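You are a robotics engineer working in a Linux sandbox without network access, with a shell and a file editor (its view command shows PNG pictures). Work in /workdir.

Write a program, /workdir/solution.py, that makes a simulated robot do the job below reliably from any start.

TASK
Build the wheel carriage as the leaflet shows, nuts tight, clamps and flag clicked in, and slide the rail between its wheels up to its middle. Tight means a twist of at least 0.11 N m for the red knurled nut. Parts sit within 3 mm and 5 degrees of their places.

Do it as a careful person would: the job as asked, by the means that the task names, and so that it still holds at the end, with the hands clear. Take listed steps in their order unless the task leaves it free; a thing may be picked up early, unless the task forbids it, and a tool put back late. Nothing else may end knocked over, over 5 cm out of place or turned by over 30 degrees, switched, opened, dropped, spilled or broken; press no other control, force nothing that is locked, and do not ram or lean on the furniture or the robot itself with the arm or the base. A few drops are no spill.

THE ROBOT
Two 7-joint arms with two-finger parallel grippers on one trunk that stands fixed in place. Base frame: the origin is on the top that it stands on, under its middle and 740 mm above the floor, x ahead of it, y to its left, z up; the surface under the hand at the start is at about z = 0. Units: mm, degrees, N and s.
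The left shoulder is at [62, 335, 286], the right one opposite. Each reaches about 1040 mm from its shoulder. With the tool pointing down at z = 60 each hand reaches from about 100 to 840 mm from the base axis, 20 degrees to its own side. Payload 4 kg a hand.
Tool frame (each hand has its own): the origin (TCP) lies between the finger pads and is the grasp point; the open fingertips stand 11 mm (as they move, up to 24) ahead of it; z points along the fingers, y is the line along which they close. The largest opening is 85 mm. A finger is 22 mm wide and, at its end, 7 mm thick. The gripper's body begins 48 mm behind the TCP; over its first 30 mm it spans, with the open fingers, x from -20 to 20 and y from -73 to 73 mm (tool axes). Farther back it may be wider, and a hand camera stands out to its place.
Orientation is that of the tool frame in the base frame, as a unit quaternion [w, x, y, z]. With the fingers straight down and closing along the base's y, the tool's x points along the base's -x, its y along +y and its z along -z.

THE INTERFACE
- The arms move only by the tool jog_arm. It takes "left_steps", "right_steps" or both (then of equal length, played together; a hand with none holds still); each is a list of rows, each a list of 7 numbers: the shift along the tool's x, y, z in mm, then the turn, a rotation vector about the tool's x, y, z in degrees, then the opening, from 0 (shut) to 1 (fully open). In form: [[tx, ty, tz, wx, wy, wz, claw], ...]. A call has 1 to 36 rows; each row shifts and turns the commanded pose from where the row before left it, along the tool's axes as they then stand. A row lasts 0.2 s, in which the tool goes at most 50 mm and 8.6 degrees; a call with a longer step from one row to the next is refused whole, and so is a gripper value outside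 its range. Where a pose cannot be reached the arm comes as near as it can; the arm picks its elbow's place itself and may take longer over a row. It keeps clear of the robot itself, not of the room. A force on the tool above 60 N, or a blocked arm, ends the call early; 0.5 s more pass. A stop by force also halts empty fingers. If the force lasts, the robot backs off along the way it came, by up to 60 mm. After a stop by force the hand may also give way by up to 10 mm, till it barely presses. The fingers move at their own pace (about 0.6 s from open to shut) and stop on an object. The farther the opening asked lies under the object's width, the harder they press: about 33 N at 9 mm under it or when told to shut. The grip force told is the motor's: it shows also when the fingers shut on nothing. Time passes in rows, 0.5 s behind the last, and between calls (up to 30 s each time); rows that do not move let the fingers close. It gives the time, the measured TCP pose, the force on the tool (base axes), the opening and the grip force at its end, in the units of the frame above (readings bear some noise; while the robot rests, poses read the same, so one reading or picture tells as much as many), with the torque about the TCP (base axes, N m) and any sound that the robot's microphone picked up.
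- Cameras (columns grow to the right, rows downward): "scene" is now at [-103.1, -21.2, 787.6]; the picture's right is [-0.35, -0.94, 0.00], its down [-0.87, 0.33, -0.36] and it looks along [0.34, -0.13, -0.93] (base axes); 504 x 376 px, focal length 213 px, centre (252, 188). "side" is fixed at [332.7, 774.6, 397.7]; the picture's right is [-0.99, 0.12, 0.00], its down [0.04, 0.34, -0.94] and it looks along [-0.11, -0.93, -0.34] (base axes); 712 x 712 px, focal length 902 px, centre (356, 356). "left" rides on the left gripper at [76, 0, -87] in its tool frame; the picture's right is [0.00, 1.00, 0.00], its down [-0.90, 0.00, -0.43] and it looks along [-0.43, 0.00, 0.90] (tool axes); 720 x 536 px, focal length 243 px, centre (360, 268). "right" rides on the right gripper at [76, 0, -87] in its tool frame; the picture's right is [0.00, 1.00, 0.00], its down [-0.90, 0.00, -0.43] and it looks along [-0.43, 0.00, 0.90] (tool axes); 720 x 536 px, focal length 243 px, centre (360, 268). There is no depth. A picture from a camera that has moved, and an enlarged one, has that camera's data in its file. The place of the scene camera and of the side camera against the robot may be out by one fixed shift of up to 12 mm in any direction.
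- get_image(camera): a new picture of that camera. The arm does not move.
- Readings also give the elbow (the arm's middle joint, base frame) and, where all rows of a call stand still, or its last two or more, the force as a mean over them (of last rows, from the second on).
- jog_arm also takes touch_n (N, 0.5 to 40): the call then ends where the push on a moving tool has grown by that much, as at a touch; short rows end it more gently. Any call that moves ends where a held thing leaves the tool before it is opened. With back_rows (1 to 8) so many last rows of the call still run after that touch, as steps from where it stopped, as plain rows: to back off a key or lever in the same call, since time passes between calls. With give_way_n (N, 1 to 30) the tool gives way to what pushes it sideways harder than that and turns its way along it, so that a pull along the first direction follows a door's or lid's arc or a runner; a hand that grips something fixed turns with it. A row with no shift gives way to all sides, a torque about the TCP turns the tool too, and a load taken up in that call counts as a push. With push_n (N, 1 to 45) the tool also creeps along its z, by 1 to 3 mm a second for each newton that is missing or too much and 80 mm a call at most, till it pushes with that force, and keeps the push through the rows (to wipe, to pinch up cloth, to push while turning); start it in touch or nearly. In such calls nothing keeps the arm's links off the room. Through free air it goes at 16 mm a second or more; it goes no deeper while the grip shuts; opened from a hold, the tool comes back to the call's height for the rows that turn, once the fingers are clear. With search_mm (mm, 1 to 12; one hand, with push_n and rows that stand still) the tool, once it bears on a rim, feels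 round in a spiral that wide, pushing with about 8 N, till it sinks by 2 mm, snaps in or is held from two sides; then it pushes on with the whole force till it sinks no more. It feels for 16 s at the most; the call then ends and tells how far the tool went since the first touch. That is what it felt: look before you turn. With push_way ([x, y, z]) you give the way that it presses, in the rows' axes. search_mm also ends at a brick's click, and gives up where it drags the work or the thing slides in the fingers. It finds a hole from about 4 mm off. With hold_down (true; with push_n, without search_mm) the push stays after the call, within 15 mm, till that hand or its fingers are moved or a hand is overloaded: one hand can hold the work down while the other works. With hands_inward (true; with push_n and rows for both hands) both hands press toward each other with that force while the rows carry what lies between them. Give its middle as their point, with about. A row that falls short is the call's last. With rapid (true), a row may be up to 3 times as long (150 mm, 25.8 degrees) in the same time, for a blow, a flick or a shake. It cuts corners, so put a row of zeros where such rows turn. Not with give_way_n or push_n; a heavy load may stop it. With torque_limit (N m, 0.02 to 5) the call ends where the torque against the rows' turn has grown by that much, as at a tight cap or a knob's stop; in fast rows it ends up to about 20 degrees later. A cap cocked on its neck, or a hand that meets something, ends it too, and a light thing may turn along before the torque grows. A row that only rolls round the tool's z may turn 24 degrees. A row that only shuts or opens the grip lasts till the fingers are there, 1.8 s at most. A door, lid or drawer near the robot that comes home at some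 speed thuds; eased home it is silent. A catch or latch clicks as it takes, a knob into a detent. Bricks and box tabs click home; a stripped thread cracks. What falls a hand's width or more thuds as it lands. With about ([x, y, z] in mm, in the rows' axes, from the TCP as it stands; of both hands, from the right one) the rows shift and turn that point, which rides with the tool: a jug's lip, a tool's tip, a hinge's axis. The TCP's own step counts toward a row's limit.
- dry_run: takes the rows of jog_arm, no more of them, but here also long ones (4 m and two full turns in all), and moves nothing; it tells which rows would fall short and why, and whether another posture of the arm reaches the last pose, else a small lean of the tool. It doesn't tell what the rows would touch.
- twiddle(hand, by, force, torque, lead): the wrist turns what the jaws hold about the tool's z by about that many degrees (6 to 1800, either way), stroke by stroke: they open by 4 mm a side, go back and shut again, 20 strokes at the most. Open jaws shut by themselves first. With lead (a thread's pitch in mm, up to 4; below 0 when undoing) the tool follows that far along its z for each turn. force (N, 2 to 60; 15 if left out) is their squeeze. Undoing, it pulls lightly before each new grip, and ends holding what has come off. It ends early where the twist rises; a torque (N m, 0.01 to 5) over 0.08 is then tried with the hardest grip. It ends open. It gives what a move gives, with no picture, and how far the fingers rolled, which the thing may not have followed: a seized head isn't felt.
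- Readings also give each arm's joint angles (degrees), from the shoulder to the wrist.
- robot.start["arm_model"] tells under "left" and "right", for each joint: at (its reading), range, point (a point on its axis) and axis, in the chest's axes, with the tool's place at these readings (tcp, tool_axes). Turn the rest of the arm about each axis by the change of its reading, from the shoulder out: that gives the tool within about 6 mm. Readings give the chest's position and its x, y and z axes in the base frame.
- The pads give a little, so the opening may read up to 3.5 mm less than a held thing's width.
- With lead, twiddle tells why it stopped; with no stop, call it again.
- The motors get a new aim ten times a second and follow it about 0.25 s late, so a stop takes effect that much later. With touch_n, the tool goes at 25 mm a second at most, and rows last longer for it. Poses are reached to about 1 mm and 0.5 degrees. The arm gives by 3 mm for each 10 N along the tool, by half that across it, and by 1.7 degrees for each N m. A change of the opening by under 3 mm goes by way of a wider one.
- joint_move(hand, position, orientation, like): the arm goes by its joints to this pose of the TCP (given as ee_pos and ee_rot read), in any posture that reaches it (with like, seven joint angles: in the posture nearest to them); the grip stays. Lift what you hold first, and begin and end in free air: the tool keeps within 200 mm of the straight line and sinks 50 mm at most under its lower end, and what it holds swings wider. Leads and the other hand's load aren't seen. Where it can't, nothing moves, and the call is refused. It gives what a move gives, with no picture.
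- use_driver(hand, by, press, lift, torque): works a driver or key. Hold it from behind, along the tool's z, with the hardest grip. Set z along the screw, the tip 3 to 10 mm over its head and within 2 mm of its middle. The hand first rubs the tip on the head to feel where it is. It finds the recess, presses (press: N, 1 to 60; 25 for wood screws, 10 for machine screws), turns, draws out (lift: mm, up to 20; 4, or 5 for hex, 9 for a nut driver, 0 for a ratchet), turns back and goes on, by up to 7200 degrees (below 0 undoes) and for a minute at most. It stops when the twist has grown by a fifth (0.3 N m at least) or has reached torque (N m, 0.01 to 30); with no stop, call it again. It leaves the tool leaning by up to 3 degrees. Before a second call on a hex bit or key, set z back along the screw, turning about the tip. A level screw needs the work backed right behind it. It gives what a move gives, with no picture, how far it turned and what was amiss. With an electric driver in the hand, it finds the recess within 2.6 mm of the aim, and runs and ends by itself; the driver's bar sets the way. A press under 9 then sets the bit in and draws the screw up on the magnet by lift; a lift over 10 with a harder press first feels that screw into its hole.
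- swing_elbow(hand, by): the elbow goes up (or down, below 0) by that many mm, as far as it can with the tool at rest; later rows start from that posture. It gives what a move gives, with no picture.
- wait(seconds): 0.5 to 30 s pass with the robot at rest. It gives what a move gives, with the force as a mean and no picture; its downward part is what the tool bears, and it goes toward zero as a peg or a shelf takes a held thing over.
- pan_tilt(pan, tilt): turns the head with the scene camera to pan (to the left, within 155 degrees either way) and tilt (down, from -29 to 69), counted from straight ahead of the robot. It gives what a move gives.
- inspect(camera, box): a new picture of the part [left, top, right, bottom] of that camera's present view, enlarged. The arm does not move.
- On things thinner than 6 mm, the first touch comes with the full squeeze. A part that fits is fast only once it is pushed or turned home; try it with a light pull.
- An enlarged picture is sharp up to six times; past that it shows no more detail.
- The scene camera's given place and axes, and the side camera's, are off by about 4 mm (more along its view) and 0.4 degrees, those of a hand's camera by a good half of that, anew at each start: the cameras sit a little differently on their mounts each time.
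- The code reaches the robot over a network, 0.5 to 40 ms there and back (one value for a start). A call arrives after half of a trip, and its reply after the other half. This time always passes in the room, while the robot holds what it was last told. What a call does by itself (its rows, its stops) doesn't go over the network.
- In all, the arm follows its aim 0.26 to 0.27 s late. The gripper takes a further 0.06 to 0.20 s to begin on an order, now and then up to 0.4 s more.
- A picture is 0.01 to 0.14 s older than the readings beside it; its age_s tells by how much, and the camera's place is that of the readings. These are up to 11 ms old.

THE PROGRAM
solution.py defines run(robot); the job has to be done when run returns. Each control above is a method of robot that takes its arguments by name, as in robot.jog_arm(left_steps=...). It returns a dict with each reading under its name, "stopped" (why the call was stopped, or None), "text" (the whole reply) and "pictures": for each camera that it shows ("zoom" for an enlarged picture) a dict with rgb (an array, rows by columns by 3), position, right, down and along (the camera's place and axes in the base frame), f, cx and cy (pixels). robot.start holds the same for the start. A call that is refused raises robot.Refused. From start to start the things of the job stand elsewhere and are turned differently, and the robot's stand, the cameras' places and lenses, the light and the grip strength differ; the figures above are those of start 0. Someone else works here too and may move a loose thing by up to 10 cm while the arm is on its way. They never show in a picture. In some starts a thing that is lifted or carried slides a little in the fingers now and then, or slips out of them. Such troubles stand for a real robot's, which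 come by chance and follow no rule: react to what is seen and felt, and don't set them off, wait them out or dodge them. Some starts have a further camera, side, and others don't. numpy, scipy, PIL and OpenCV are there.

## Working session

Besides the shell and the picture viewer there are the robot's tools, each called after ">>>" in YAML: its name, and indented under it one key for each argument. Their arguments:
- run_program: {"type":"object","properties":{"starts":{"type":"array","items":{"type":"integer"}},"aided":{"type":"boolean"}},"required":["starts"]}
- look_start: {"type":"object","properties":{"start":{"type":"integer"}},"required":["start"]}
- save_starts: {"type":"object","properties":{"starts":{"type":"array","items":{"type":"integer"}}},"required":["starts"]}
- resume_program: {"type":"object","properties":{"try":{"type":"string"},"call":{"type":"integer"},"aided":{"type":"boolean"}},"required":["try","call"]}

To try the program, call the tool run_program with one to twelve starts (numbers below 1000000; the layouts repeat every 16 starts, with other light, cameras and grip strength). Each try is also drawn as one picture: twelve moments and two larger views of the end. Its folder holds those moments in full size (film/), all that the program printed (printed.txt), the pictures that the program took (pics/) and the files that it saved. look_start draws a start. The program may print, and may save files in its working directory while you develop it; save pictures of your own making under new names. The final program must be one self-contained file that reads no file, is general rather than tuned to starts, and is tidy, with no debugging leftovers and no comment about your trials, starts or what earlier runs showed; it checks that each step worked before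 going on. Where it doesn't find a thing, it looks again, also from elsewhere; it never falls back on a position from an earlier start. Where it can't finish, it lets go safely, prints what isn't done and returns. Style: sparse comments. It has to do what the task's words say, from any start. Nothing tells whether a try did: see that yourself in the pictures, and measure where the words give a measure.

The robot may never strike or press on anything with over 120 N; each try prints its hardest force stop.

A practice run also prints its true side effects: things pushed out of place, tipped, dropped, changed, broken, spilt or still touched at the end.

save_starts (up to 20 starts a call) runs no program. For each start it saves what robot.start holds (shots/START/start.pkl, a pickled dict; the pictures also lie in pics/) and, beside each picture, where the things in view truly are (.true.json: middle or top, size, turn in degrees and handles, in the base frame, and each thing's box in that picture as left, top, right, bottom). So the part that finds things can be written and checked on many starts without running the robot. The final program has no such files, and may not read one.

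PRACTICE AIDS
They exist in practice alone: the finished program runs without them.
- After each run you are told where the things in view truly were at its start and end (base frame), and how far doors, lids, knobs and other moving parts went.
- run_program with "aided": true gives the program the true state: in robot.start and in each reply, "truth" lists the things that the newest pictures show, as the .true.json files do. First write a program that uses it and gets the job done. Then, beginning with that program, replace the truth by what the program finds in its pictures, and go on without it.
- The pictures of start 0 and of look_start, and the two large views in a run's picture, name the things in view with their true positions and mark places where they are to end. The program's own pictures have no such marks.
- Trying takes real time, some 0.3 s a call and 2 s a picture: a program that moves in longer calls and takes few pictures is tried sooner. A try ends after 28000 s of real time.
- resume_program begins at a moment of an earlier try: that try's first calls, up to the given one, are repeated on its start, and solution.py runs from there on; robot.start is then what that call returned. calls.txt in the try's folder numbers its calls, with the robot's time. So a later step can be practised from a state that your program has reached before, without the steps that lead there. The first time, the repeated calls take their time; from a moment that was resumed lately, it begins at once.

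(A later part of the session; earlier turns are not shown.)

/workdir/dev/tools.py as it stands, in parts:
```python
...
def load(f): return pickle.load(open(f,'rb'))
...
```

```bash
cd /workdir; ls; wc -l dev/*.py
```

```text
dev
mk.sh
mont.py
pics
runs
shots
solution.py
start0
v
   14 dev/armz.py
   36 dev/base0.py
   14 dev/dbg.py
   72 dev/fit0.py
   31 dev/h.py
   18 dev/m1.py
   27 dev/m2.py
  286 dev/p1_core.py
  193 dev/p2_arm.py
   25 dev/tools.py
   15 dev/x0.py
   37 dev/x1.py
   39 dev/x2.py
   30 dev/x3.py
   41 dev/x4.py
  878 total
```

```bash
cd /workdir; cat dev/p1_core.py
```

```text
"""Builds the wheel carriage shown on the leaflet and slides the rail in.

Poses are 4x4 matrices in the base frame. Lengths are in mm, angles in degrees.
"""
import functools
import itertools

import cv2
import numpy as np
from scipy.ndimage import gaussian_filter1d, map_coordinates
from scipy.optimize import least_squares
from scipy.spatial.transform import Rotation


class Trouble(Exception):
    """A step went wrong; it may be tried again."""


# ---------------------------------------------------------------- geometry

UP = np.array([0.0, 0.0, 1.0])
inv = np.linalg.inv
norm = np.linalg.norm


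def unit(v):
    return np.asarray(v, float) / max(norm(v), 1e-9)


def wrap(angle, period=360.0):
    return (angle + period / 2) % period - period / 2


def bearing(v):
    return np.degrees(np.arctan2(v[1], v[0]))


def heading(angle):
    return np.array([np.cos(np.radians(angle)), np.sin(np.radians(angle)), 0.0])


def angle_between(a, b):
    return np.degrees(np.arccos(np.clip(unit(a) @ unit(b), -1, 1)))


def shift(x=0.0, y=0.0, z=0.0):
    T = np.eye(4)
    T[:3, 3] = x, y, z
    return T


def turn(x=0.0, y=0.0, z=0.0):
    T = np.eye(4)
    T[:3, :3] = cv2.Rodrigues(np.radians(np.array([x, y, z], float)))[0]
    return T


def rotvec(T):
    return np.degrees(Rotation.from_matrix(T[:3, :3]).as_rotvec())


def level(x, y, z, yaw):
    return shift(x, y, z) @ turn(z=yaw)


def moved(T, points):
    return np.asarray(points, float) @ T[:3, :3].T + T[:3, 3]


def at(T, position):
    T = T.copy()
    T[:3, 3] = position
    return T


def raised(T, by):
    return shift(z=by) @ T


def swing_to(a, b):
    """The least turn that takes direction a to direction b."""
    axis = np.cross(a, b)
    if norm(axis) < 1e-6:
        axis = np.cross(a, [0.6, 0.8, 0.0])
    return turn(*unit(axis) * angle_between(a, b))


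def downward(position, yaw, lean=0.0):
    """Tool pointing down, its camera towards yaw; a lean above 0 tips the wrist to the camera's side."""
    return level(*position, yaw) @ turn(y=lean) @ turn(x=180)


def disc(radius, z, corners=32, centre=(0, 0), phase=0.0):
    a = np.radians(phase) + np.arange(corners) * 2 * np.pi / corners
    return np.stack([centre[0] + radius * np.cos(a), centre[1] + radius * np.sin(a), np.full(corners, float(z))], 1)


def oblong(length, width, z, radius=0.0, centre=(0, 0)):
    points = []
    for k, (sx, sy) in enumerate([(1, 1), (-1, 1), (-1, -1), (1, -1)]):
        middle = np.array([centre[0] + sx * (length / 2 - radius), centre[1] + sy * (width / 2 - radius), z])
        points += [middle + radius * heading(90 * k + a) for a in np.linspace(0, 90, 4 if radius else 1)]
    return np.array(points)


def block(length, width, low, high, radius=0.0, centre=(0, 0)):
    return np.vstack([oblong(length, width, z, radius, centre) for z in (low, high)])


def lathe(*profile, **options):
    return np.vstack([disc(radius, z, **options) for radius, z in profile])


# ---------------------------------------------------------------- pictures

MOUNT = shift(75.7, 0, -87.2) @ turn(y=-25.5) @ turn(z=90)
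HAND_PICTURE, HAND_FOCUS = np.array([720, 536]), 243.4


class View:
    """A picture and its camera; error is how the camera really sits on its mount."""

    def __init__(self, picture, error=None):
        self.rgb, self.f = picture["rgb"], picture["f"]
        self.centre = np.array([picture["cx"], picture["cy"]], float)
        u, _, vt = np.linalg.svd(np.stack([picture[k] for k in ("right", "down", "along")], 1))
        self.told = shift(*picture["position"])
        self.told[:3, :3] = u @ vt
        self.tool = self.told @ inv(MOUNT)
        self.covers, self.maps, self.bench = [], {}, None
        self.correct(np.zeros(6) if error is None else error)

    def correct(self, error):
        self.camera = self.told @ shift(*error[:3]) @ turn(*error[3:])
        self.eye = self.camera[:3, 3]

    def project(self, points):
        p = (np.asarray(points, float) - self.eye) @ self.camera[:3, :3]
        return self.centre + self.f * p[..., :2] / np.maximum(p[..., 2:], 1.0)

    def onto(self, pixels, z):
        """Where the rays through these pixels meet the level z."""
        xy = (np.asarray(pixels, float) - self.centre) / self.f
        ray = np.concatenate([xy, np.ones_like(xy[..., :1])], -1) @ self.camera[:3, :3].T
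        return self.eye + ray * (z - self.eye[2]) / np.minimum(ray[..., 2:], -1e-3)

    def pixels_per_mm(self, point):
        return self.f / max((point - self.eye) @ self.camera[:3, 2], 1.0)

    def inside(self, pixels, margin=0):
        size = np.array(self.rgb.shape[1::-1])
        return np.all((pixels > margin) & (pixels < size - margin), -1)

    def cue(self, name):
        """A map that is high on things of the named look."""
        if name not in self.maps:
            r, g, b = np.moveaxis(self.rgb.astype(np.float32) + 6, 2, 0)
            total = r + g + b
            self.maps[name] = {
                "grey": lambda: np.log(b / r),
                "light": lambda: np.log(total),
                "dark": lambda: -np.log(total),
                "blue": lambda: 2 * (b - r) / total,
                "red": lambda: 2 * (r - g) / total,
                "brass": lambda: np.log(g / b),
            }[name]()
        return self.maps[name]

    def flat(self, frame, half, step):
        """Redness, yellowness and lightness on a grid in a frame's level, and where the picture shows it."""
        u, v = np.meshgrid(*(np.arange(-round(h / step), round(h / step) + 1) * step for h in half))
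        pixels = self.project(moved(frame, np.stack([u, v, 0 * u], -1))).astype(np.float32)
        rgb = cv2.GaussianBlur(self.rgb, (0, 0), max(0.4 * step * self.pixels_per_mm(frame[:3, 3]), 0.5))
        free = np.ones(rgb.shape[:2], np.uint8)
        for cover in self.covers:
            p = self.project(cover)
            cv2.fillConvexPoly(free, np.int32(np.clip(p[hull(p)], -2e4, 2e4)), 0)
        shown = cv2.remap(cv2.erode(free, np.ones((7, 7))), pixels - 0.5, None, cv2.INTER_NEAREST) > 0
        return tints(cv2.remap(rgb, pixels - 0.5, None, cv2.INTER_LINEAR)), shown


def tints(rgb):
    r, g, b = np.moveaxis(np.log(rgb.astype(np.float32) + 6), -1, 0)
    return np.stack([r - g, g - b, (r + g + b) / 3], -1)


def bench_tint(tint):
    """The tint of the bare bench among these."""
    tint = tint.reshape(-1, 3)
    wood = (abs(tint[:, 0] - 0.25) < 0.25) & (abs(tint[:, 1] - 0.62) < 0.3) & (tint[:, 2] > 3.8)
    return np.median(tint[wood] if wood.any() else tint, 0)


def sample(image, pixels):
    return map_coordinates(image, [pixels[..., 1] - 0.5, pixels[..., 0] - 0.5], order=1, mode="nearest")


def hull(pixels):
    return cv2.convexHull(pixels.astype(np.float32), returnPoints=False).ravel()


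def depth_inside(polygon, pixels):
    """How far pixels lie inside a convex polygon."""
    edge = np.roll(polygon, -1, 0) - polygon
    inward = np.stack([-edge[:, 1], edge[:, 0]], 1) / np.maximum(norm(edge, axis=1), 1e-9)[:, None]
    return np.min(pixels @ inward.T - np.sum(polygon * inward, 1), -1)


def outline(view, T, solids, covers=(), spacing=4.0):
    """Points (in the thing's frame) and picture normals along the visible outline of convex solids."""
    seen = [view.project(moved(T, s)) for s in solids]
    corners = [hull(p) for p in seen]
    polygons = [p[c] for p, c in zip(seen, corners)]
    fronts = [p[hull(p)] for p in (view.project(c) for c in [*covers, *view.covers])]
    points, normals = [], []
    for k, (solid, a) in enumerate(zip(solids, corners)):
        b = np.roll(a, -1)
        edge = seen[k][b] - seen[k][a]
        length = np.maximum(norm(edge, axis=1), 1e-9)
        along = np.r_[0, np.cumsum(length)]
        s = np.arange(spacing / 2, along[-1], max(spacing, along[-1] / 400))
        i = np.searchsorted(along, s) - 1
        t = ((s - along[i]) / length[i])[:, None]
        pixels = seen[k][a[i]] + t * edge[i]
        keep = view.inside(pixels, 3)
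        for polygon in polygons[:k] + polygons[k + 1:]:
            keep &= depth_inside(polygon, pixels) < -0.5
        for polygon in fronts:
            keep &= depth_inside(polygon, pixels) < -4
        points.append((solid[a[i]] * (1 - t) + solid[b[i]] * t)[keep])
        normals.append((edge[i, ::-1] * [1, -1] / length[i, None])[keep])
    return np.vstack(points), np.vstack(normals)


def find_edges(view, cue, pixels, normals, reach):
    """The strongest fall of the cue near each pixel, along its normal. Without a cue any change counts."""
    s = np.arange(-reach - 2, reach + 2.01, 0.5)
    across = normals[:, ::-1] * [1, -1]
    where = pixels[:, None, None] + s[:, None, None] * normals[:, None, None] + np.arange(-2, 3)[:, None] * across[:, None, None]

    def fall(name):
        return -2 * gaussian_filter1d(sample(view.cue(name), where).mean(2), 1.8, axis=1, order=1)

    slope = fall(cue) if cue else np.hypot(fall("light"), fall("grey"))
    k = np.argmax((slope * np.exp(-0.5 * (s / reach) ** 2))[:, 4:-4], 1) + 4
    before, peak, after = (slope[np.arange(len(k)), k + d] for d in (-1, 0, 1))
    offset = np.clip(0.5 * (before - after) / np.minimum(before - 2 * peak + after, -1e-9), -1, 1)
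    return pixels + normals * (s[k] + offset / 2)[:, None], peak


def fit_edges(views, shape, pose_of, x, reaches, prior=None, covers=(), adjust=None):
    """Refines x so that the shape, a list of (solids, cue) at pose_of(x), lies on the pictures' edges.

    Gives x and the share of the outline that lies on an edge. Reaches are in mm.
    """
    x = np.array(x, float)
    share = 0.0
    for reach in reaches:
        if adjust:
            adjust(x)
        T, matches, total = pose_of(x), [], 0
        for view in views:
            scale = view.pixels_per_mm(T[:3, 3])
            for solids, cue in shape:
                points, normals = outline(view, T, solids, covers)
                total += len(points)
                if len(points):
                    found, strength = find_edges(view, cue, view.project(moved(T, points)), normals, max(reach * scale, 2.0))
                    keep = strength > 0.012
                    matches.append((view, points[keep], normals[keep], found[keep], scale))
        if sum(len(m[1]) for m in matches) < 12:
            return x, 0.0

        def misses(v):
            if adjust:
                adjust(v)
            pose = pose_of(v)
            return np.concatenate([np.sum((view.project(moved(pose, p)) - found) * n, 1) / scale
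                                   for view, p, n, found, scale in matches])

        for _ in range(3):
            weight = 1 / np.sqrt(1 + (misses(x) / max(0.1, reach / 4)) ** 2)
            x = least_squares(lambda v: np.r_[misses(v) * weight, prior(v) if prior else []], x, max_nfev=4).x
        share = np.sum(abs(misses(x)) < 0.3) / total
    return x, share
```

```bash
cd /workdir; cat dev/p2_arm.py; cat dev/h.py; cat dev/dbg.py; cat mk.sh mont.py
```

```text
# ---------------------------------------------------------------- arms

UPPER_ARM, FOREARM, WRIST = 420.8, 314.4, 309.5
FULL_OPENING = 85.0


def tip_length(opening):
    """How far the fingertips stand ahead of the TCP."""
    return np.interp(opening, [0, 18, 24, 40, 58, 68, 85], [24.3, 24.3, 23.9, 22.6, 19.5, 17.1, 11.0])


def hand_boxes(opening):
    """One half of the hand: x, y and z ranges in the tool frame, and the berth that each box is given."""
    w, t = opening / 2, tip_length(opening)
    return [((-11, 11), (w, w + 7), (t - 38, t), 0),
            ((-8, 8), (w + 7, w + 13), (t - 38, t - 6), 0),
            ((-14, 14), (w, w + 24), (t - 49, t - 38), 2),
            ((-19, 19), (max(w - 10, 0), min(w + 36, 70)), (-48, t - 49), 2),
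            ((-20, 20), (0, min(w + 46, 72)), (-90, -48), 3),
            ((-36, 36), (0, 36), (-140, -90), 4),
            ((-53, -28), (0, 18), (-120, -80), 4),
            ((38, 102), (0, 16), (-125, -83), 4),
            ((0, 92), (0, 42), (-205, -155), 6),
            ((-40, 40), (0, 40), (-350, -140), 10)]


@functools.lru_cache(None)
def hand_shape(opening):
    """Points on the hand's surface in the tool frame, with their berths as a fourth column."""
    points = []
    for *ranges, berth in hand_boxes(opening):
        grid = np.array(list(itertools.product(*(np.linspace(a, b, int((b - a) / (5 + 4 * berth)) + 2) for a, b in ranges))))
        outer = np.isclose(grid[:, :, None], ranges).any((1, 2)) & (grid[:, 1] > 0)
        points.append(np.c_[grid[outer], np.full(outer.sum(), berth)])
    half = np.vstack(points)
    return np.vstack([half, half * [1, -1, 1, 1]])


def swing_and_yaw(T):
    swing = swing_to(-UP, T[:3, 2])
    return rotvec(swing), bearing(swing[:3, :3].T @ T[:3, 0])


class Arm:
    def __init__(self, robot, side):
        self.robot, self.side = robot, side
        self.sign = 1 if side == "left" else -1
        model = robot.start["arm_model"][side]
        self.shoulder = np.array([*model["point"][0][:2], model["point"][1][2]]) + robot.start["chest position"]
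        self.camera_error = np.zeros(6)
        self.bench = None
        self.parked = False
        self.opening = FULL_OPENING
        self.note(robot.start)
        self.lose_aim()

    def note(self, reply):
        self.reply = reply
        w, x, y, z = reply[self.side + "_ee_rot"]
        self.pose = shift(*reply[self.side + "_ee_pos"]) @ turn(*np.degrees(Rotation.from_quat([x, y, z, w]).as_rotvec()))
        self.force = np.array(reply[self.side + "_ft_force"])
        self.torque = np.array(reply[self.side + "_torque"])
        self.width = reply[self.side + "_grip_width"]
        self.joints = np.array(reply[self.side + "_joint angles"])
        return reply

    def lose_aim(self):
        """The commanded pose is known only from the readings; doubt is its variance in x, y, z and turn."""
        self.aim, self.doubt = self.pose, np.full(4, 4.0)

    def reach(self, T):
        return T[:3, 3] - WRIST * T[:3, 2] - self.shoulder

    def posture(self, T):
        """Joint angles with the elbow up, and how far (mm or degrees) they keep from their limits."""
        reach = self.reach(T)
        distance, azimuth = norm(reach), bearing(reach)
        elbow = np.arccos(np.clip((distance ** 2 - UPPER_ARM ** 2 - FOREARM ** 2) / (2 * UPPER_ARM * FOREARM), -1, 1))
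        lift = np.degrees(np.arctan2(norm(reach[:2]), reach[2]) - np.arctan2(FOREARM * np.sin(elbow), UPPER_ARM + FOREARM * np.cos(elbow)))
        W = (turn(z=azimuth) @ turn(y=lift + np.degrees(elbow))).T @ T @ turn(z=180)
        j5, j6, j7 = bearing(W[:2, 2]), angle_between(W[:3, 2], UP), bearing([-W[2, 0], W[2, 1]])
        if abs(j5) > 120:
            j5, j6, j7 = wrap(j5 + 180), -j6, wrap(j7 + 180)
        joints = [-self.sign * azimuth, lift, 0.0, np.degrees(elbow), self.sign * j5, j6, self.sign * j7]
        return joints, min(distance - 246, 725 - distance, 113 - abs(j6), 165 - abs(j7))

    def within_reach(self, T):
        """The pose, shifted on its level till the wrist is neither too near the shoulder nor too far."""
        reach = self.reach(T)
        near, far = (np.sqrt(max(d ** 2 - reach[2] ** 2, 0)) for d in (250, 722))
        radius = norm(reach[:2])
        return shift(*heading(bearing(reach)) * (np.clip(radius, max(near, 150), max(far, 150)) - radius)) @ T

    def rows(self, poses):
        rows, last = [], self.aim
        for T in poses:
            step = inv(last) @ T
            rows.append([float(v) for v in (*step[:3, 3], *rotvec(step), np.clip(self.opening / FULL_OPENING, 0, 1))])
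            last = T
        return {self.side + "_steps": rows}

    def can_follow(self, poses):
        some = poses[::-(len(poses) // 36 + 1)][::-1]
        return "would fall short" not in self.robot.dry_run(**self.rows(some))["text"]

    def follow(self, poses, still=0, **options):
        """Plays one row a pose, then some still rows. Gives the reason of a stop, or None."""
        poses = list(poses) or [self.aim]
        poses += [poses[-1]] * still
        for k in range(0, len(poses), 36):
            part, start = poses[k:k + 36], self.aim
            self.note(self.robot.jog_arm(**self.rows(part), **options))
            stopped = self.reply["stopped"] or ("out of reach" if "out of reach" in self.reply["text"] else None)
            self.aim = part[-1]
            if stopped and "row's line" in stopped:
                way = unit(part[-1][:3, 3] - start[:3, 3])
                self.aim = at(self.aim, start[:3, 3] + way * (way @ (self.pose[:3, 3] - start[:3, 3])))
                self.doubt[:3] += way ** 2
            elif stopped or set(options) - {"touch_n"}:
                self.lose_aim()
            if stopped:
                return stopped
        return None

    def steps(self, start, goal, pace=40.0, turning=7.5):
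        rotation = rotvec(inv(start) @ goal)
        way = goal[:3, 3] - start[:3, 3]
        n = int(np.ceil(max(norm(way) / pace, norm(rotation) / turning, 1)))
        return [at(start @ turn(*rotation * k / n), start[:3, 3] + way * k / n) for k in range(1, n + 1)]

    def line(self, goal, pace=30.0, still=0, **options):
        return self.follow(self.steps(self.aim, goal, pace), still, **options)

    def settle(self):
        """At rest in free air: lets the reading correct what is believed of the commanded pose."""
        off = np.r_[self.pose[:3, 3] - self.aim[:3, 3], 0]
        twist = rotvec(inv(self.aim) @ self.pose)
        off[3] = 2 * norm(twist)
        self.doubt += 0.01 + 0.5 * (abs(off) > 2)
        gain = self.doubt / (self.doubt + 0.3)
        self.doubt *= 1 - gain
        self.aim = at(self.aim @ turn(*twist * gain[3]), self.aim[:3, 3] + (off * gain)[:3])

    def grip(self, opening, still=1):
        self.opening = opening
        self.follow([self.aim], still)
        return self.width

    def jump(self, T):
        """Goes by the joints to a pose, with the elbow up."""
        x, y, z, w = Rotation.from_matrix(T[:3, :3]).as_quat()
        try:
            self.note(self.robot.joint_move(hand=self.side, position=T[:3, 3].tolist(), orientation=[w, x, y, z],
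                                            like=[float(j) for j in self.posture(T)[0]]))
        except self.robot.Refused:
            return False
        self.lose_aim()
        if not self.reply["stopped"]:
            self.aim, self.doubt = T, np.full(4, 0.2)
        return not self.reply["stopped"]

    def sweep(self, start, goal, pace=36.0):
        """Poses from start to goal that keep the wrist within reach and the last joint off its stop."""
        (swing_a, yaw_a), (swing_b, yaw_b) = swing_and_yaw(start), swing_and_yaw(goal)
        azimuth_a, azimuth_b = bearing(self.reach(start)), bearing(self.reach(goal))
        turning = wrap(yaw_b - azimuth_b) - wrap(yaw_a - azimuth_a) + wrap(azimuth_b - azimuth_a)
        way = goal[:3, 3] - start[:3, 3]
        n = int(np.ceil(max(norm(way) / pace, (abs(turning) + norm(swing_b - swing_a)) / 7.5, 1)))
        poses = [start]
        for t in np.arange(1, n + 1) / n:
            T = turn(*(swing_a + (swing_b - swing_a) * t)) @ downward([0, 0, 0], yaw_a + turning * t)
            T = at(T, start[:3, 3] + way * t)
            poses += self.steps(poses[-1], self.within_reach(T) if t < 1 else T, 48, 8.4)
        return poses[1:]

    def picture(self, box=None):
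        if box is None:
            view = View(self.robot.get_image(camera=self.side)["pictures"][self.side], self.camera_error)
        else:
            view = View(self.robot.inspect(camera=self.side, box=[int(v) for v in box])["pictures"]["zoom"], self.camera_error)
        for *ranges, _ in hand_boxes(max(self.width, 0))[:5]:
            view.covers += [moved(view.tool, np.array(list(itertools.product(*ranges))) * [1, s, 1]) for s in (1, -1)]
        view.bench = self.bench
        return view

    def look(self, point, span):
        """A picture that is enlarged round a point till it is about span mm high."""
        p = moved(inv(self.pose @ MOUNT @ shift(*self.camera_error[:3])), point)
        scale = HAND_FOCUS / p[2]
        size = HAND_PICTURE / np.clip(HAND_PICTURE[1] / (span * scale), 1.2, 6)
        corner = np.clip(HAND_PICTURE / 2 + p[:2] * scale - size / 2, 0, HAND_PICTURE - size)
        return self.picture([*corner, *(corner + size)])
"""dev helpers: exec the parts, load views, draw."""
import glob, pickle, sys, os
import numpy as np
os.chdir('/workdir')
for _f in sorted(glob.glob('dev/p[0-9]_*.py')): exec(compile(open(_f).read(), _f, 'exec'), globals())
sys.path.insert(0, '/workdir')
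from mont import mont
from PIL import Image, ImageDraw
np.set_printoptions(precision=2, suppress=True, linewidth=200)
def loadv(f, err=None):
    d = pickle.load(open(f, 'rb'))
    if 'told' in d:
        v = View.__new__(View); v.__dict__.update(d); v.maps = {}
        if err is not None: v.correct(np.array(err, float))
        return v
    return View(d, None if err is None else np.array(err, float))
def draw(view, T=None, shape=(), covers=(), gamma=0.7, pts=None, col=(0,255,0)):
    im = (255*(view.rgb/255.)**gamma).astype(np.uint8).copy()
    for solids, cue in shape:
        p, n = outline(view, T, solids, covers)
        if len(p):
            for u in view.project(moved(T, p)): cv2.circle(im, (int(u[0]), int(u[1])), 0, col, -1)
    if pts is not None:
        for u in view.project(np.array(pts, float).reshape(-1,3)): cv2.circle(im, (int(u[0]), int(u[1])), 2, (255,0,255), -1)
    return Image.fromarray(im)
def tri(obs):
    A=np.zeros((3,3));b=np.zeros(3)
    for v,uv in obs:
        d=unit(v.camera[:3,:3]@np.r_[(np.array(uv)-v.centre)/v.f,1]);M=np.eye(3)-np.outer(d,d);A+=M;b+=M@v.eye
    return np.linalg.solve(A,b)
E0=[0.65,1.81,0.77,-0.11,-0.06,0.17]

import pickle as _pk
from PIL import Image as _Im
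np.set_printoptions(precision=2, suppress=True, linewidth=200)
def keep(name, view):
    view.maps = {}
    _Im.fromarray(view.rgb).save(name + '.png'); _pk.dump(view.__dict__, open(name + '.pkl', 'wb'))
def side_zoom(robot, P, z, name, side=None):
    v = View(side or robot.start['pictures']['side']); u = v.project(np.array(P, float)); s = np.array(v.rgb.shape[1::-1]) / z
    c = np.clip(u - s / 2, 0, np.array(v.rgb.shape[1::-1]) - s)
    w = View(robot.inspect(camera='side', box=[int(x) for x in (*c, *(c + s))])['pictures']['zoom']); keep(name, w); return w
def say(a, what=''):
    t = a.reply['text']; extra = [l for l in t.split('\n') if not l.startswith(('left_', 'right_', 'chest', 'head', 'time_s', 'left joints', 'right joints'))]
    print(f"[{a.reply['time_s']}] {what}: p {a.pose[:3,3]} off {a.pose[:3,3]-a.aim[:3,3]} F {a.force} M {a.torque} w {a.width} g {a.reply[a.side+'_grasp_force']}", ' | '.join(extra)[:330])
#!/bin/bash
cd /workdir; cat dev/p[0-9]_*.py "$@" > solution.py; python3 -c "import ast;ast.parse(open('solution.py').read())"
import sys
from PIL import Image, ImageDraw
def mont(files,out,cols,scale=1.0,labels=None):
    ims=[Image.open(f).convert('RGB') if isinstance(f,str) else f for f in files]
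    ims=[i.resize((int(i.width*scale),int(i.height*scale)),Image.LANCZOS) for i in ims]
    w=max(i.width for i in ims);h=max(i.height for i in ims)
    rows=(len(ims)+cols-1)//cols
    M=Image.new('RGB',(w*cols,h*rows))
    for k,i in enumerate(ims):
        if labels: ImageDraw.Draw(i).text((4,4),str(labels[k]),fill=(0,255,0))
        M.paste(i,((k%cols)*w,(k//cols)*h))
    M.save(out)
if __name__=='__main__':
    mont(sys.argv[4:],sys.argv[1],int(sys.argv[2]),float(sys.argv[3]),labels=[f[-22:] for f in sys.argv[4:]])
```

View /workdir/start0/pics/000_side.png

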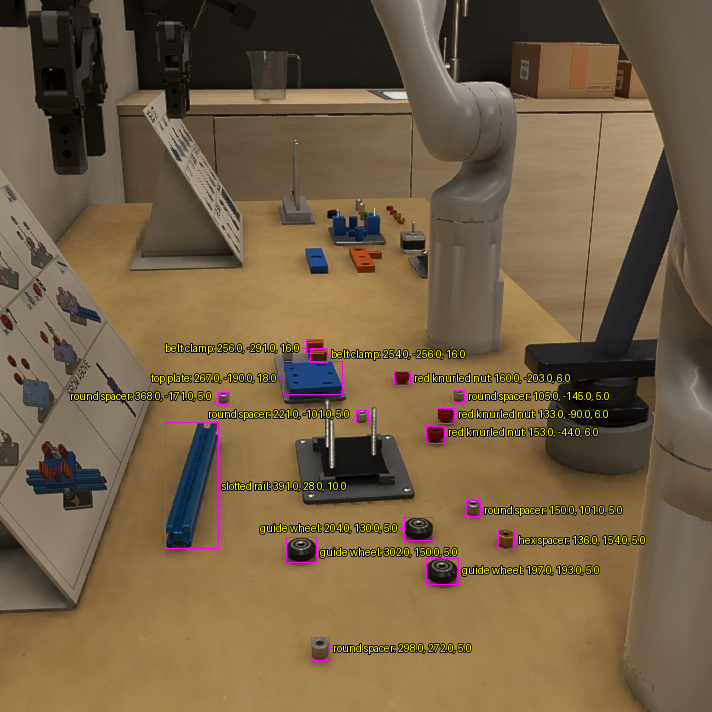

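```bash
cd /workdir; cat dev/x0.py dev/x4.py; ls shots/0 shots/0/pics; ls runs; python3 -c "
import json
d=json.load(open('shots/1/pics/000_scene.true.json'));print(json.dumps(d)[:2500])"; ls shots/1/pics
```

```text
def travel(a, goal, z=125):
    s = a.aim; up = at(s, [*s[:2,3], max(z, s[2,3])]); over = at(goal, [*goal[:2,3], max(z, goal[2,3])])
    r = a.follow(a.steps(s, up) + a.sweep(up, over) + a.steps(over, goal, 30), 3); a.settle(); return r
JIG = level(244.73, 9.83, 0, -90.16); JY=-90.16
PL = level(266.86,-189.93,0,-87.49); PY=-87.49
B = moved(JIG, [[0,-20.9,0],[22,20.9,0],[-22,20.9,0]])
E0 = np.array([0.65,1.81,0.77,-0.11,-0.06,0.17])
def truth(robot, side, name, near):
    t = robot.get_image(camera=side)['truth']
    t = t['things'] if isinstance(t, dict) else t
    c = [x for x in t if x['name'] == name]
    return min(c, key=lambda x: norm(np.array(x['centre'][:2]) - near))
def resume(robot, n=0):
    return _pk.load(open(f'/workdir/shots/{n}/start.pkl','rb'))
def run(robot):
    st = resume(robot); side = st['pictures']['side']
    L, R = Arm(robot,'left'), Arm(robot,'right'); a = R; a.camera_error = E0; a.opening = 28
    a.line(raised(a.aim,60))
    travel(a, downward([*JIG[:2,3],130],90)); v = a.look(JIG[:3,3]+UP*52,100); keep('top', v)
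    x,s = fit_edges([v],[([block(80,58,46,52,1)],'blue')],lambda x:level(x[0],x[1],0,x[2]),[*JIG[:2,3],JY],[3,1,.5]); print('plate',x,s)
    TP = level(x[0],x[1],0,x[2]); TY = x[2]
    for n,(src,dst,d,top,bottom) in enumerate([((65,-16),(29,-14),20,26,6),((82,20),(0,18.56),12,23,6)]):
        p = moved(PL,[*src,0]); q = moved(TP,[*dst,0])
        G = downward([*p[:2], top-7.5+tip_length(d)], PY+180); a.opening = d+9
        travel(a, raised(G,60)); v = a.look([*p[:2],20],50); keep(f'{n}_hover', v)
        if n == 0:
            x,s = fit_edges([v],[([block(13,20,12,26,.5)],'red')],lambda x:level(x[0],x[1],0,x[2]),[*p[:2],PY],[2,1,.5]); print('clamp',x,s,moved(inv(PL),[*x[:2],0]))
        a.line(raised(G,22)); a.line(G, 4, 2, touch_n=5); a.grip(0); say(a,'shut'); keep(f'{n}_shut', a.look(moved(a.pose,[0,0,22]),45))
        h = a.pose[2,3]
        a.line(raised(G,15),2); say(a,'lifted')
        a.line(raised(G,60),20,2); keep(f'{n}_up', a.look(moved(a.pose,[0,0,22]),45)); side_zoom(robot,moved(a.pose,[0,0,28]),6,f'{n}_sideup',side)
        keep(f'{n}_holder', a.look([*p[:2],10],45))
        over = downward([*q[:2], 52+h-bottom+3], TY+180)
        travel(a, raised(over,15)); a.line(over,5,2); say(a,'over'); keep(f'{n}_over', a.look(moved(a.pose,[0,0,28]),45))
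        a.line(raised(over,-12), 1, touch_n=4); say(a,'entered'); print('peg bottom', a.pose[2,3]-h+bottom)
        for k in range(8):
            a.line(raised(a.aim,-1.5), 1, 3); say(a,'push'); print('   peg bottom', a.pose[2,3]-h+bottom)
            if a.force[2] > 22: break
        side_zoom(robot,[*q[:2],60],6,f'{n}_side',side)
        a.line(at(a.aim, a.pose[:3,3]),2,2); say(a,'relaxed')
        a.grip(d+7); a.line(raised(a.aim,40),10,2); keep(f'{n}_after', a.look([*q[:2],60],60)); side_zoom(robot,[*q[:2],60],6,f'{n}_side2',side)
    # rail
    a.opening = 34
    travel(a, downward([391,28,150],85)); v = a.look(); keep('rail_hover', v)
    x,s = fit_edges([v],[([block(200,20,0,20,1)],'blue')],lambda x:level(x[0],x[1],0,x[2]),[391,28,-95],[3,1,.5]); print('rail',x,s)
    G = downward([*x[:2], 2+tip_length(20)], x[2]+180)
    travel(a, raised(G,30)); a.line(G,4,2,touch_n=5); a.grip(0); say(a,'rail shut'); keep('rail_shut', a.look()); h = a.pose[2,3]
    a.line(raised(G,30),10); a.rest(); say(a,'rail up')
    P = lambda u: downward([*moved(TP,[u,0,0])[:2], h+21], TY+180)
    travel(a, P(150), 110); say(a,'before'); keep('rail_before', a.look()); keep('rail_end', a.look(moved(a.pose,[100,0,12]),70))
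    side_zoom(robot,[245,10,35],6,'rail_side0',side)
    for u in (135,128,120,112,104,96,88,80,72,64):
        r = a.line(P(u),2,touch_n=4); say(a,f'u {u}')
        if r: break
    keep('rail_in', a.look()); side_zoom(robot,[245,10,35],6,'rail_side1',side)
shots/0:
pics
start.pkl

shots/0/pics:
000_left.json
000_left.png
000_left.true.json
000_right.json
000_right.png
000_right.true.json
000_scene.json
000_scene.png
000_scene.true.json
000_side.json
000_side.png
000_side.true.json
002_start1
003_start0
004_start0
005_start0
006_start0
007_start0
008_start0
009_start0
010_start0
011_start0
012_start0
013_start0
014_start1
014_start2
014_start3
014_start4
014_start5
014_start6
015_start0
016_start0
{"time_s": 0.0, "things": [{"name": "round spacer", "centre": [394.0, 139.0, 5.0], "size": [12.0, 12.0, 10.0], "yaw": -9.0, "tilt": 0, "foot_top_z": [0.0, 10.0]}, {"name": "guide wheel", "centre": [269.0, 217.0, 5.0], "size": [24.0, 24.0, 10.0], "yaw": -66.0, "tilt": 0, "foot_top_z": [0.0, 10.0], "box": [210, 181, 216, 187]}, {"name": "round spacer", "centre": [236.0, 154.0, 5.0], "size": [12.0, 12.0, 10.0], "yaw": -169.0, "tilt": 0, "foot_top_z": [0.0, 10.0]}, {"name": "round spacer", "centre": [342.0, 236.0, 5.0], "size": [12.0, 12.0, 10.0], "yaw": 103.0, "tilt": 0, "foot_top_z": [0.0, 10.0]}, {"name": "guide wheel", "centre": [449.0, 207.0, 5.0], "size": [24.0, 24.0, 10.0], "yaw": -67.0, "tilt": 0, "foot_top_z": [0.0, 10.0]}, {"name": "round spacer", "centre": [159.0, 256.0, 5.0], "size": [12.0, 12.0, 10.0], "yaw": 151.0, "tilt": 0, "foot_top_z": [0.0, 10.0]}, {"name": "guide wheel", "centre": [202.0, 322.0, 5.0], "size": [24.0, 24.0, 10.0], "yaw": -57.0, "tilt": 0, "foot_top_z": [0.0, 10.0], "box": [178, 193, 185, 200]}, {"name": "round spacer", "centre": [117.0, 138.0, 5.0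], "size": [12.0, 12.0, 10.0], "yaw": 29.0, "tilt": 0, "foot_top_z": [0.0, 10.0]}, {"name": "hex spacer", "centre": [394.0, 33.0, 5.0], "size": [12.0, 14.0, 10.0], "yaw": -174.0, "tilt": 0, "foot_top_z": [0.0, 10.0]}, {"name": "top plate", "centre": [422.0, -93.0, 18.0], "size": [80.0, 58.0, 6.0], "yaw": -124.0, "tilt": 0, "foot_top_z": [15.0, 21.0], "box": [285, 148, 310, 169]}, {"name": "slotted rail", "centre": [462.0, 75.0, 10.0], "size": [200.0, 20.0, 20.0], "yaw": -89.0, "tilt": 0, "foot_top_z": [0.0, 20.0], "box": [233, 141, 282, 152]}, {"name": "red knurled nut", "centre": [253.0, -51.0, 6.0], "size": [18.0, 18.0, 12.0], "yaw": -58.0, "tilt": 0, "foot_top_z": [0.0, 12.0]}, {"name": "red knurled nut", "centre": [192.0, -3.0, 6.0], "size": [18.0, 18.0, 12.0], "yaw": -105.0, "tilt": 0, "foot_top_z": [0.0, 12.0]}, {"name": "red knurled nut", "centre": [247.0, -98.0, 6.0], "size": [18.0, 18.0, 12.0], "yaw": -124.0, "tilt": 0, "foot_top_z": [0.0, 12.0]}, {"name": "belt clamp", "centre": [372.0, -138.0, 16.0], "size": [13.0, 20.0, 20.0], "yaw": -124.0, "tilt": 0, "foot_top_z": [6.0, 26.0]}, {"name": "belt clamp", "centre": [337.0, -163.0, 15.0], "size": [13.0, 20.0, 20.0], "yaw": 50.0, "tilt": 9, "foot_top_z": [4.0, 27.0]}]}
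000_left.json
000_left.png
000_left.true.json
000_right.json
000_right.png
000_right.true.json
000_scene.json
000_scene.png
000_scene.true.json
000_side.json
000_side.png
000_side.true.json
```

```bash
cd /workdir; python3 mont.py v/sc_a.png 3 1.0 $(for i in 0 1 2 3 4 5 6 7 8; do echo shots/$i/pics/000_scene.png; done); python3 mont.py v/sc_b.png 3 1.0 $(for i in 9 10 11 12 13 14 15; do echo shots/$i/pics/000_scene.png; done); ls runs/008_start0 runs/016_start0 runs/010_start0 | head -150 | tr '\n' ' '
```

```text
runs/008_start0: calls.txt clamp_a.pkl clamp_a.png clamp_b.pkl clamp_b.png film film.png flag_a.pkl flag_a.png flag_b.pkl flag_b.png hex_a.pkl hex_a.png hex_b.pkl hex_b.png jig00.pkl jig00.png jig01.pkl jig01.png jig02.pkl jig02.png jig03.pkl jig03.png jig04.pkl jig04.png jig05.pkl jig05.png jig06.pkl jig06.png jig07.pkl jig07.png jig08.pkl jig08.png jig09.pkl jig09.png jig10.pkl jig10.png jig11.pkl jig11.png jig12.pkl jig12.png jig13.pkl jig13.png jig14.pkl jig14.png nut_a.pkl nut_a.png nut_b.pkl nut_b.png pics plate_a.pkl plate_a.png plate_b.pkl plate_b.png printed.txt solution.py sp_a.pkl sp_a.png sp_b.pkl sp_b.png wheel_a.pkl wheel_a.png wheel_b.pkl wheel_b.png  runs/010_start0: 0_after.pkl 0_after.png 0_hover.pkl 0_hover.png 0_over.pkl 0_over.png 0_shut.pkl 0_shut.png 1_after.pkl 1_after.png 1_hover.pkl 1_hover.png 1_over.pkl 1_over.png 1_shut.pkl 1_shut.png 2_after.pkl 2_after.png 2_hover.pkl 2_hover.png 2_over.pkl 2_over.png 2_shut.pkl 2_shut.png 3_after.pkl 3_after.png 3_hover.pkl 3_hover.png 3_over.pkl 3_over.png 3_shut.pkl 3_shut.png 4_after.pkl 4_after.png 4_hover.pkl 4_hover.png 4_over.pkl 4_over.png 4_shut.pkl 4_shut.png 5_after.pkl 5_after.png 5_hover.pkl 5_hover.png 5_over.pkl 5_over.png 5_shut.pkl 5_shut.png 6_after.pkl 6_after.png 6_hover.pkl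 6_hover.png 6_over.pkl 6_over.png 6_shut.pkl 6_shut.png 7_after.pkl 7_after.png 7_hover.pkl 7_hover.png 7_over.pkl 7_over.png 7_shut.pkl 7_shut.png 8_after.pkl 8_after.png 8_hover.pkl 8_hover.png 8_over.pkl 8_over.png 8_shut.pkl 8_shut.png calls.txt film film.png pics printed.txt side.pkl side.png solution.py  runs/016_start0: 0_after.pkl 
```

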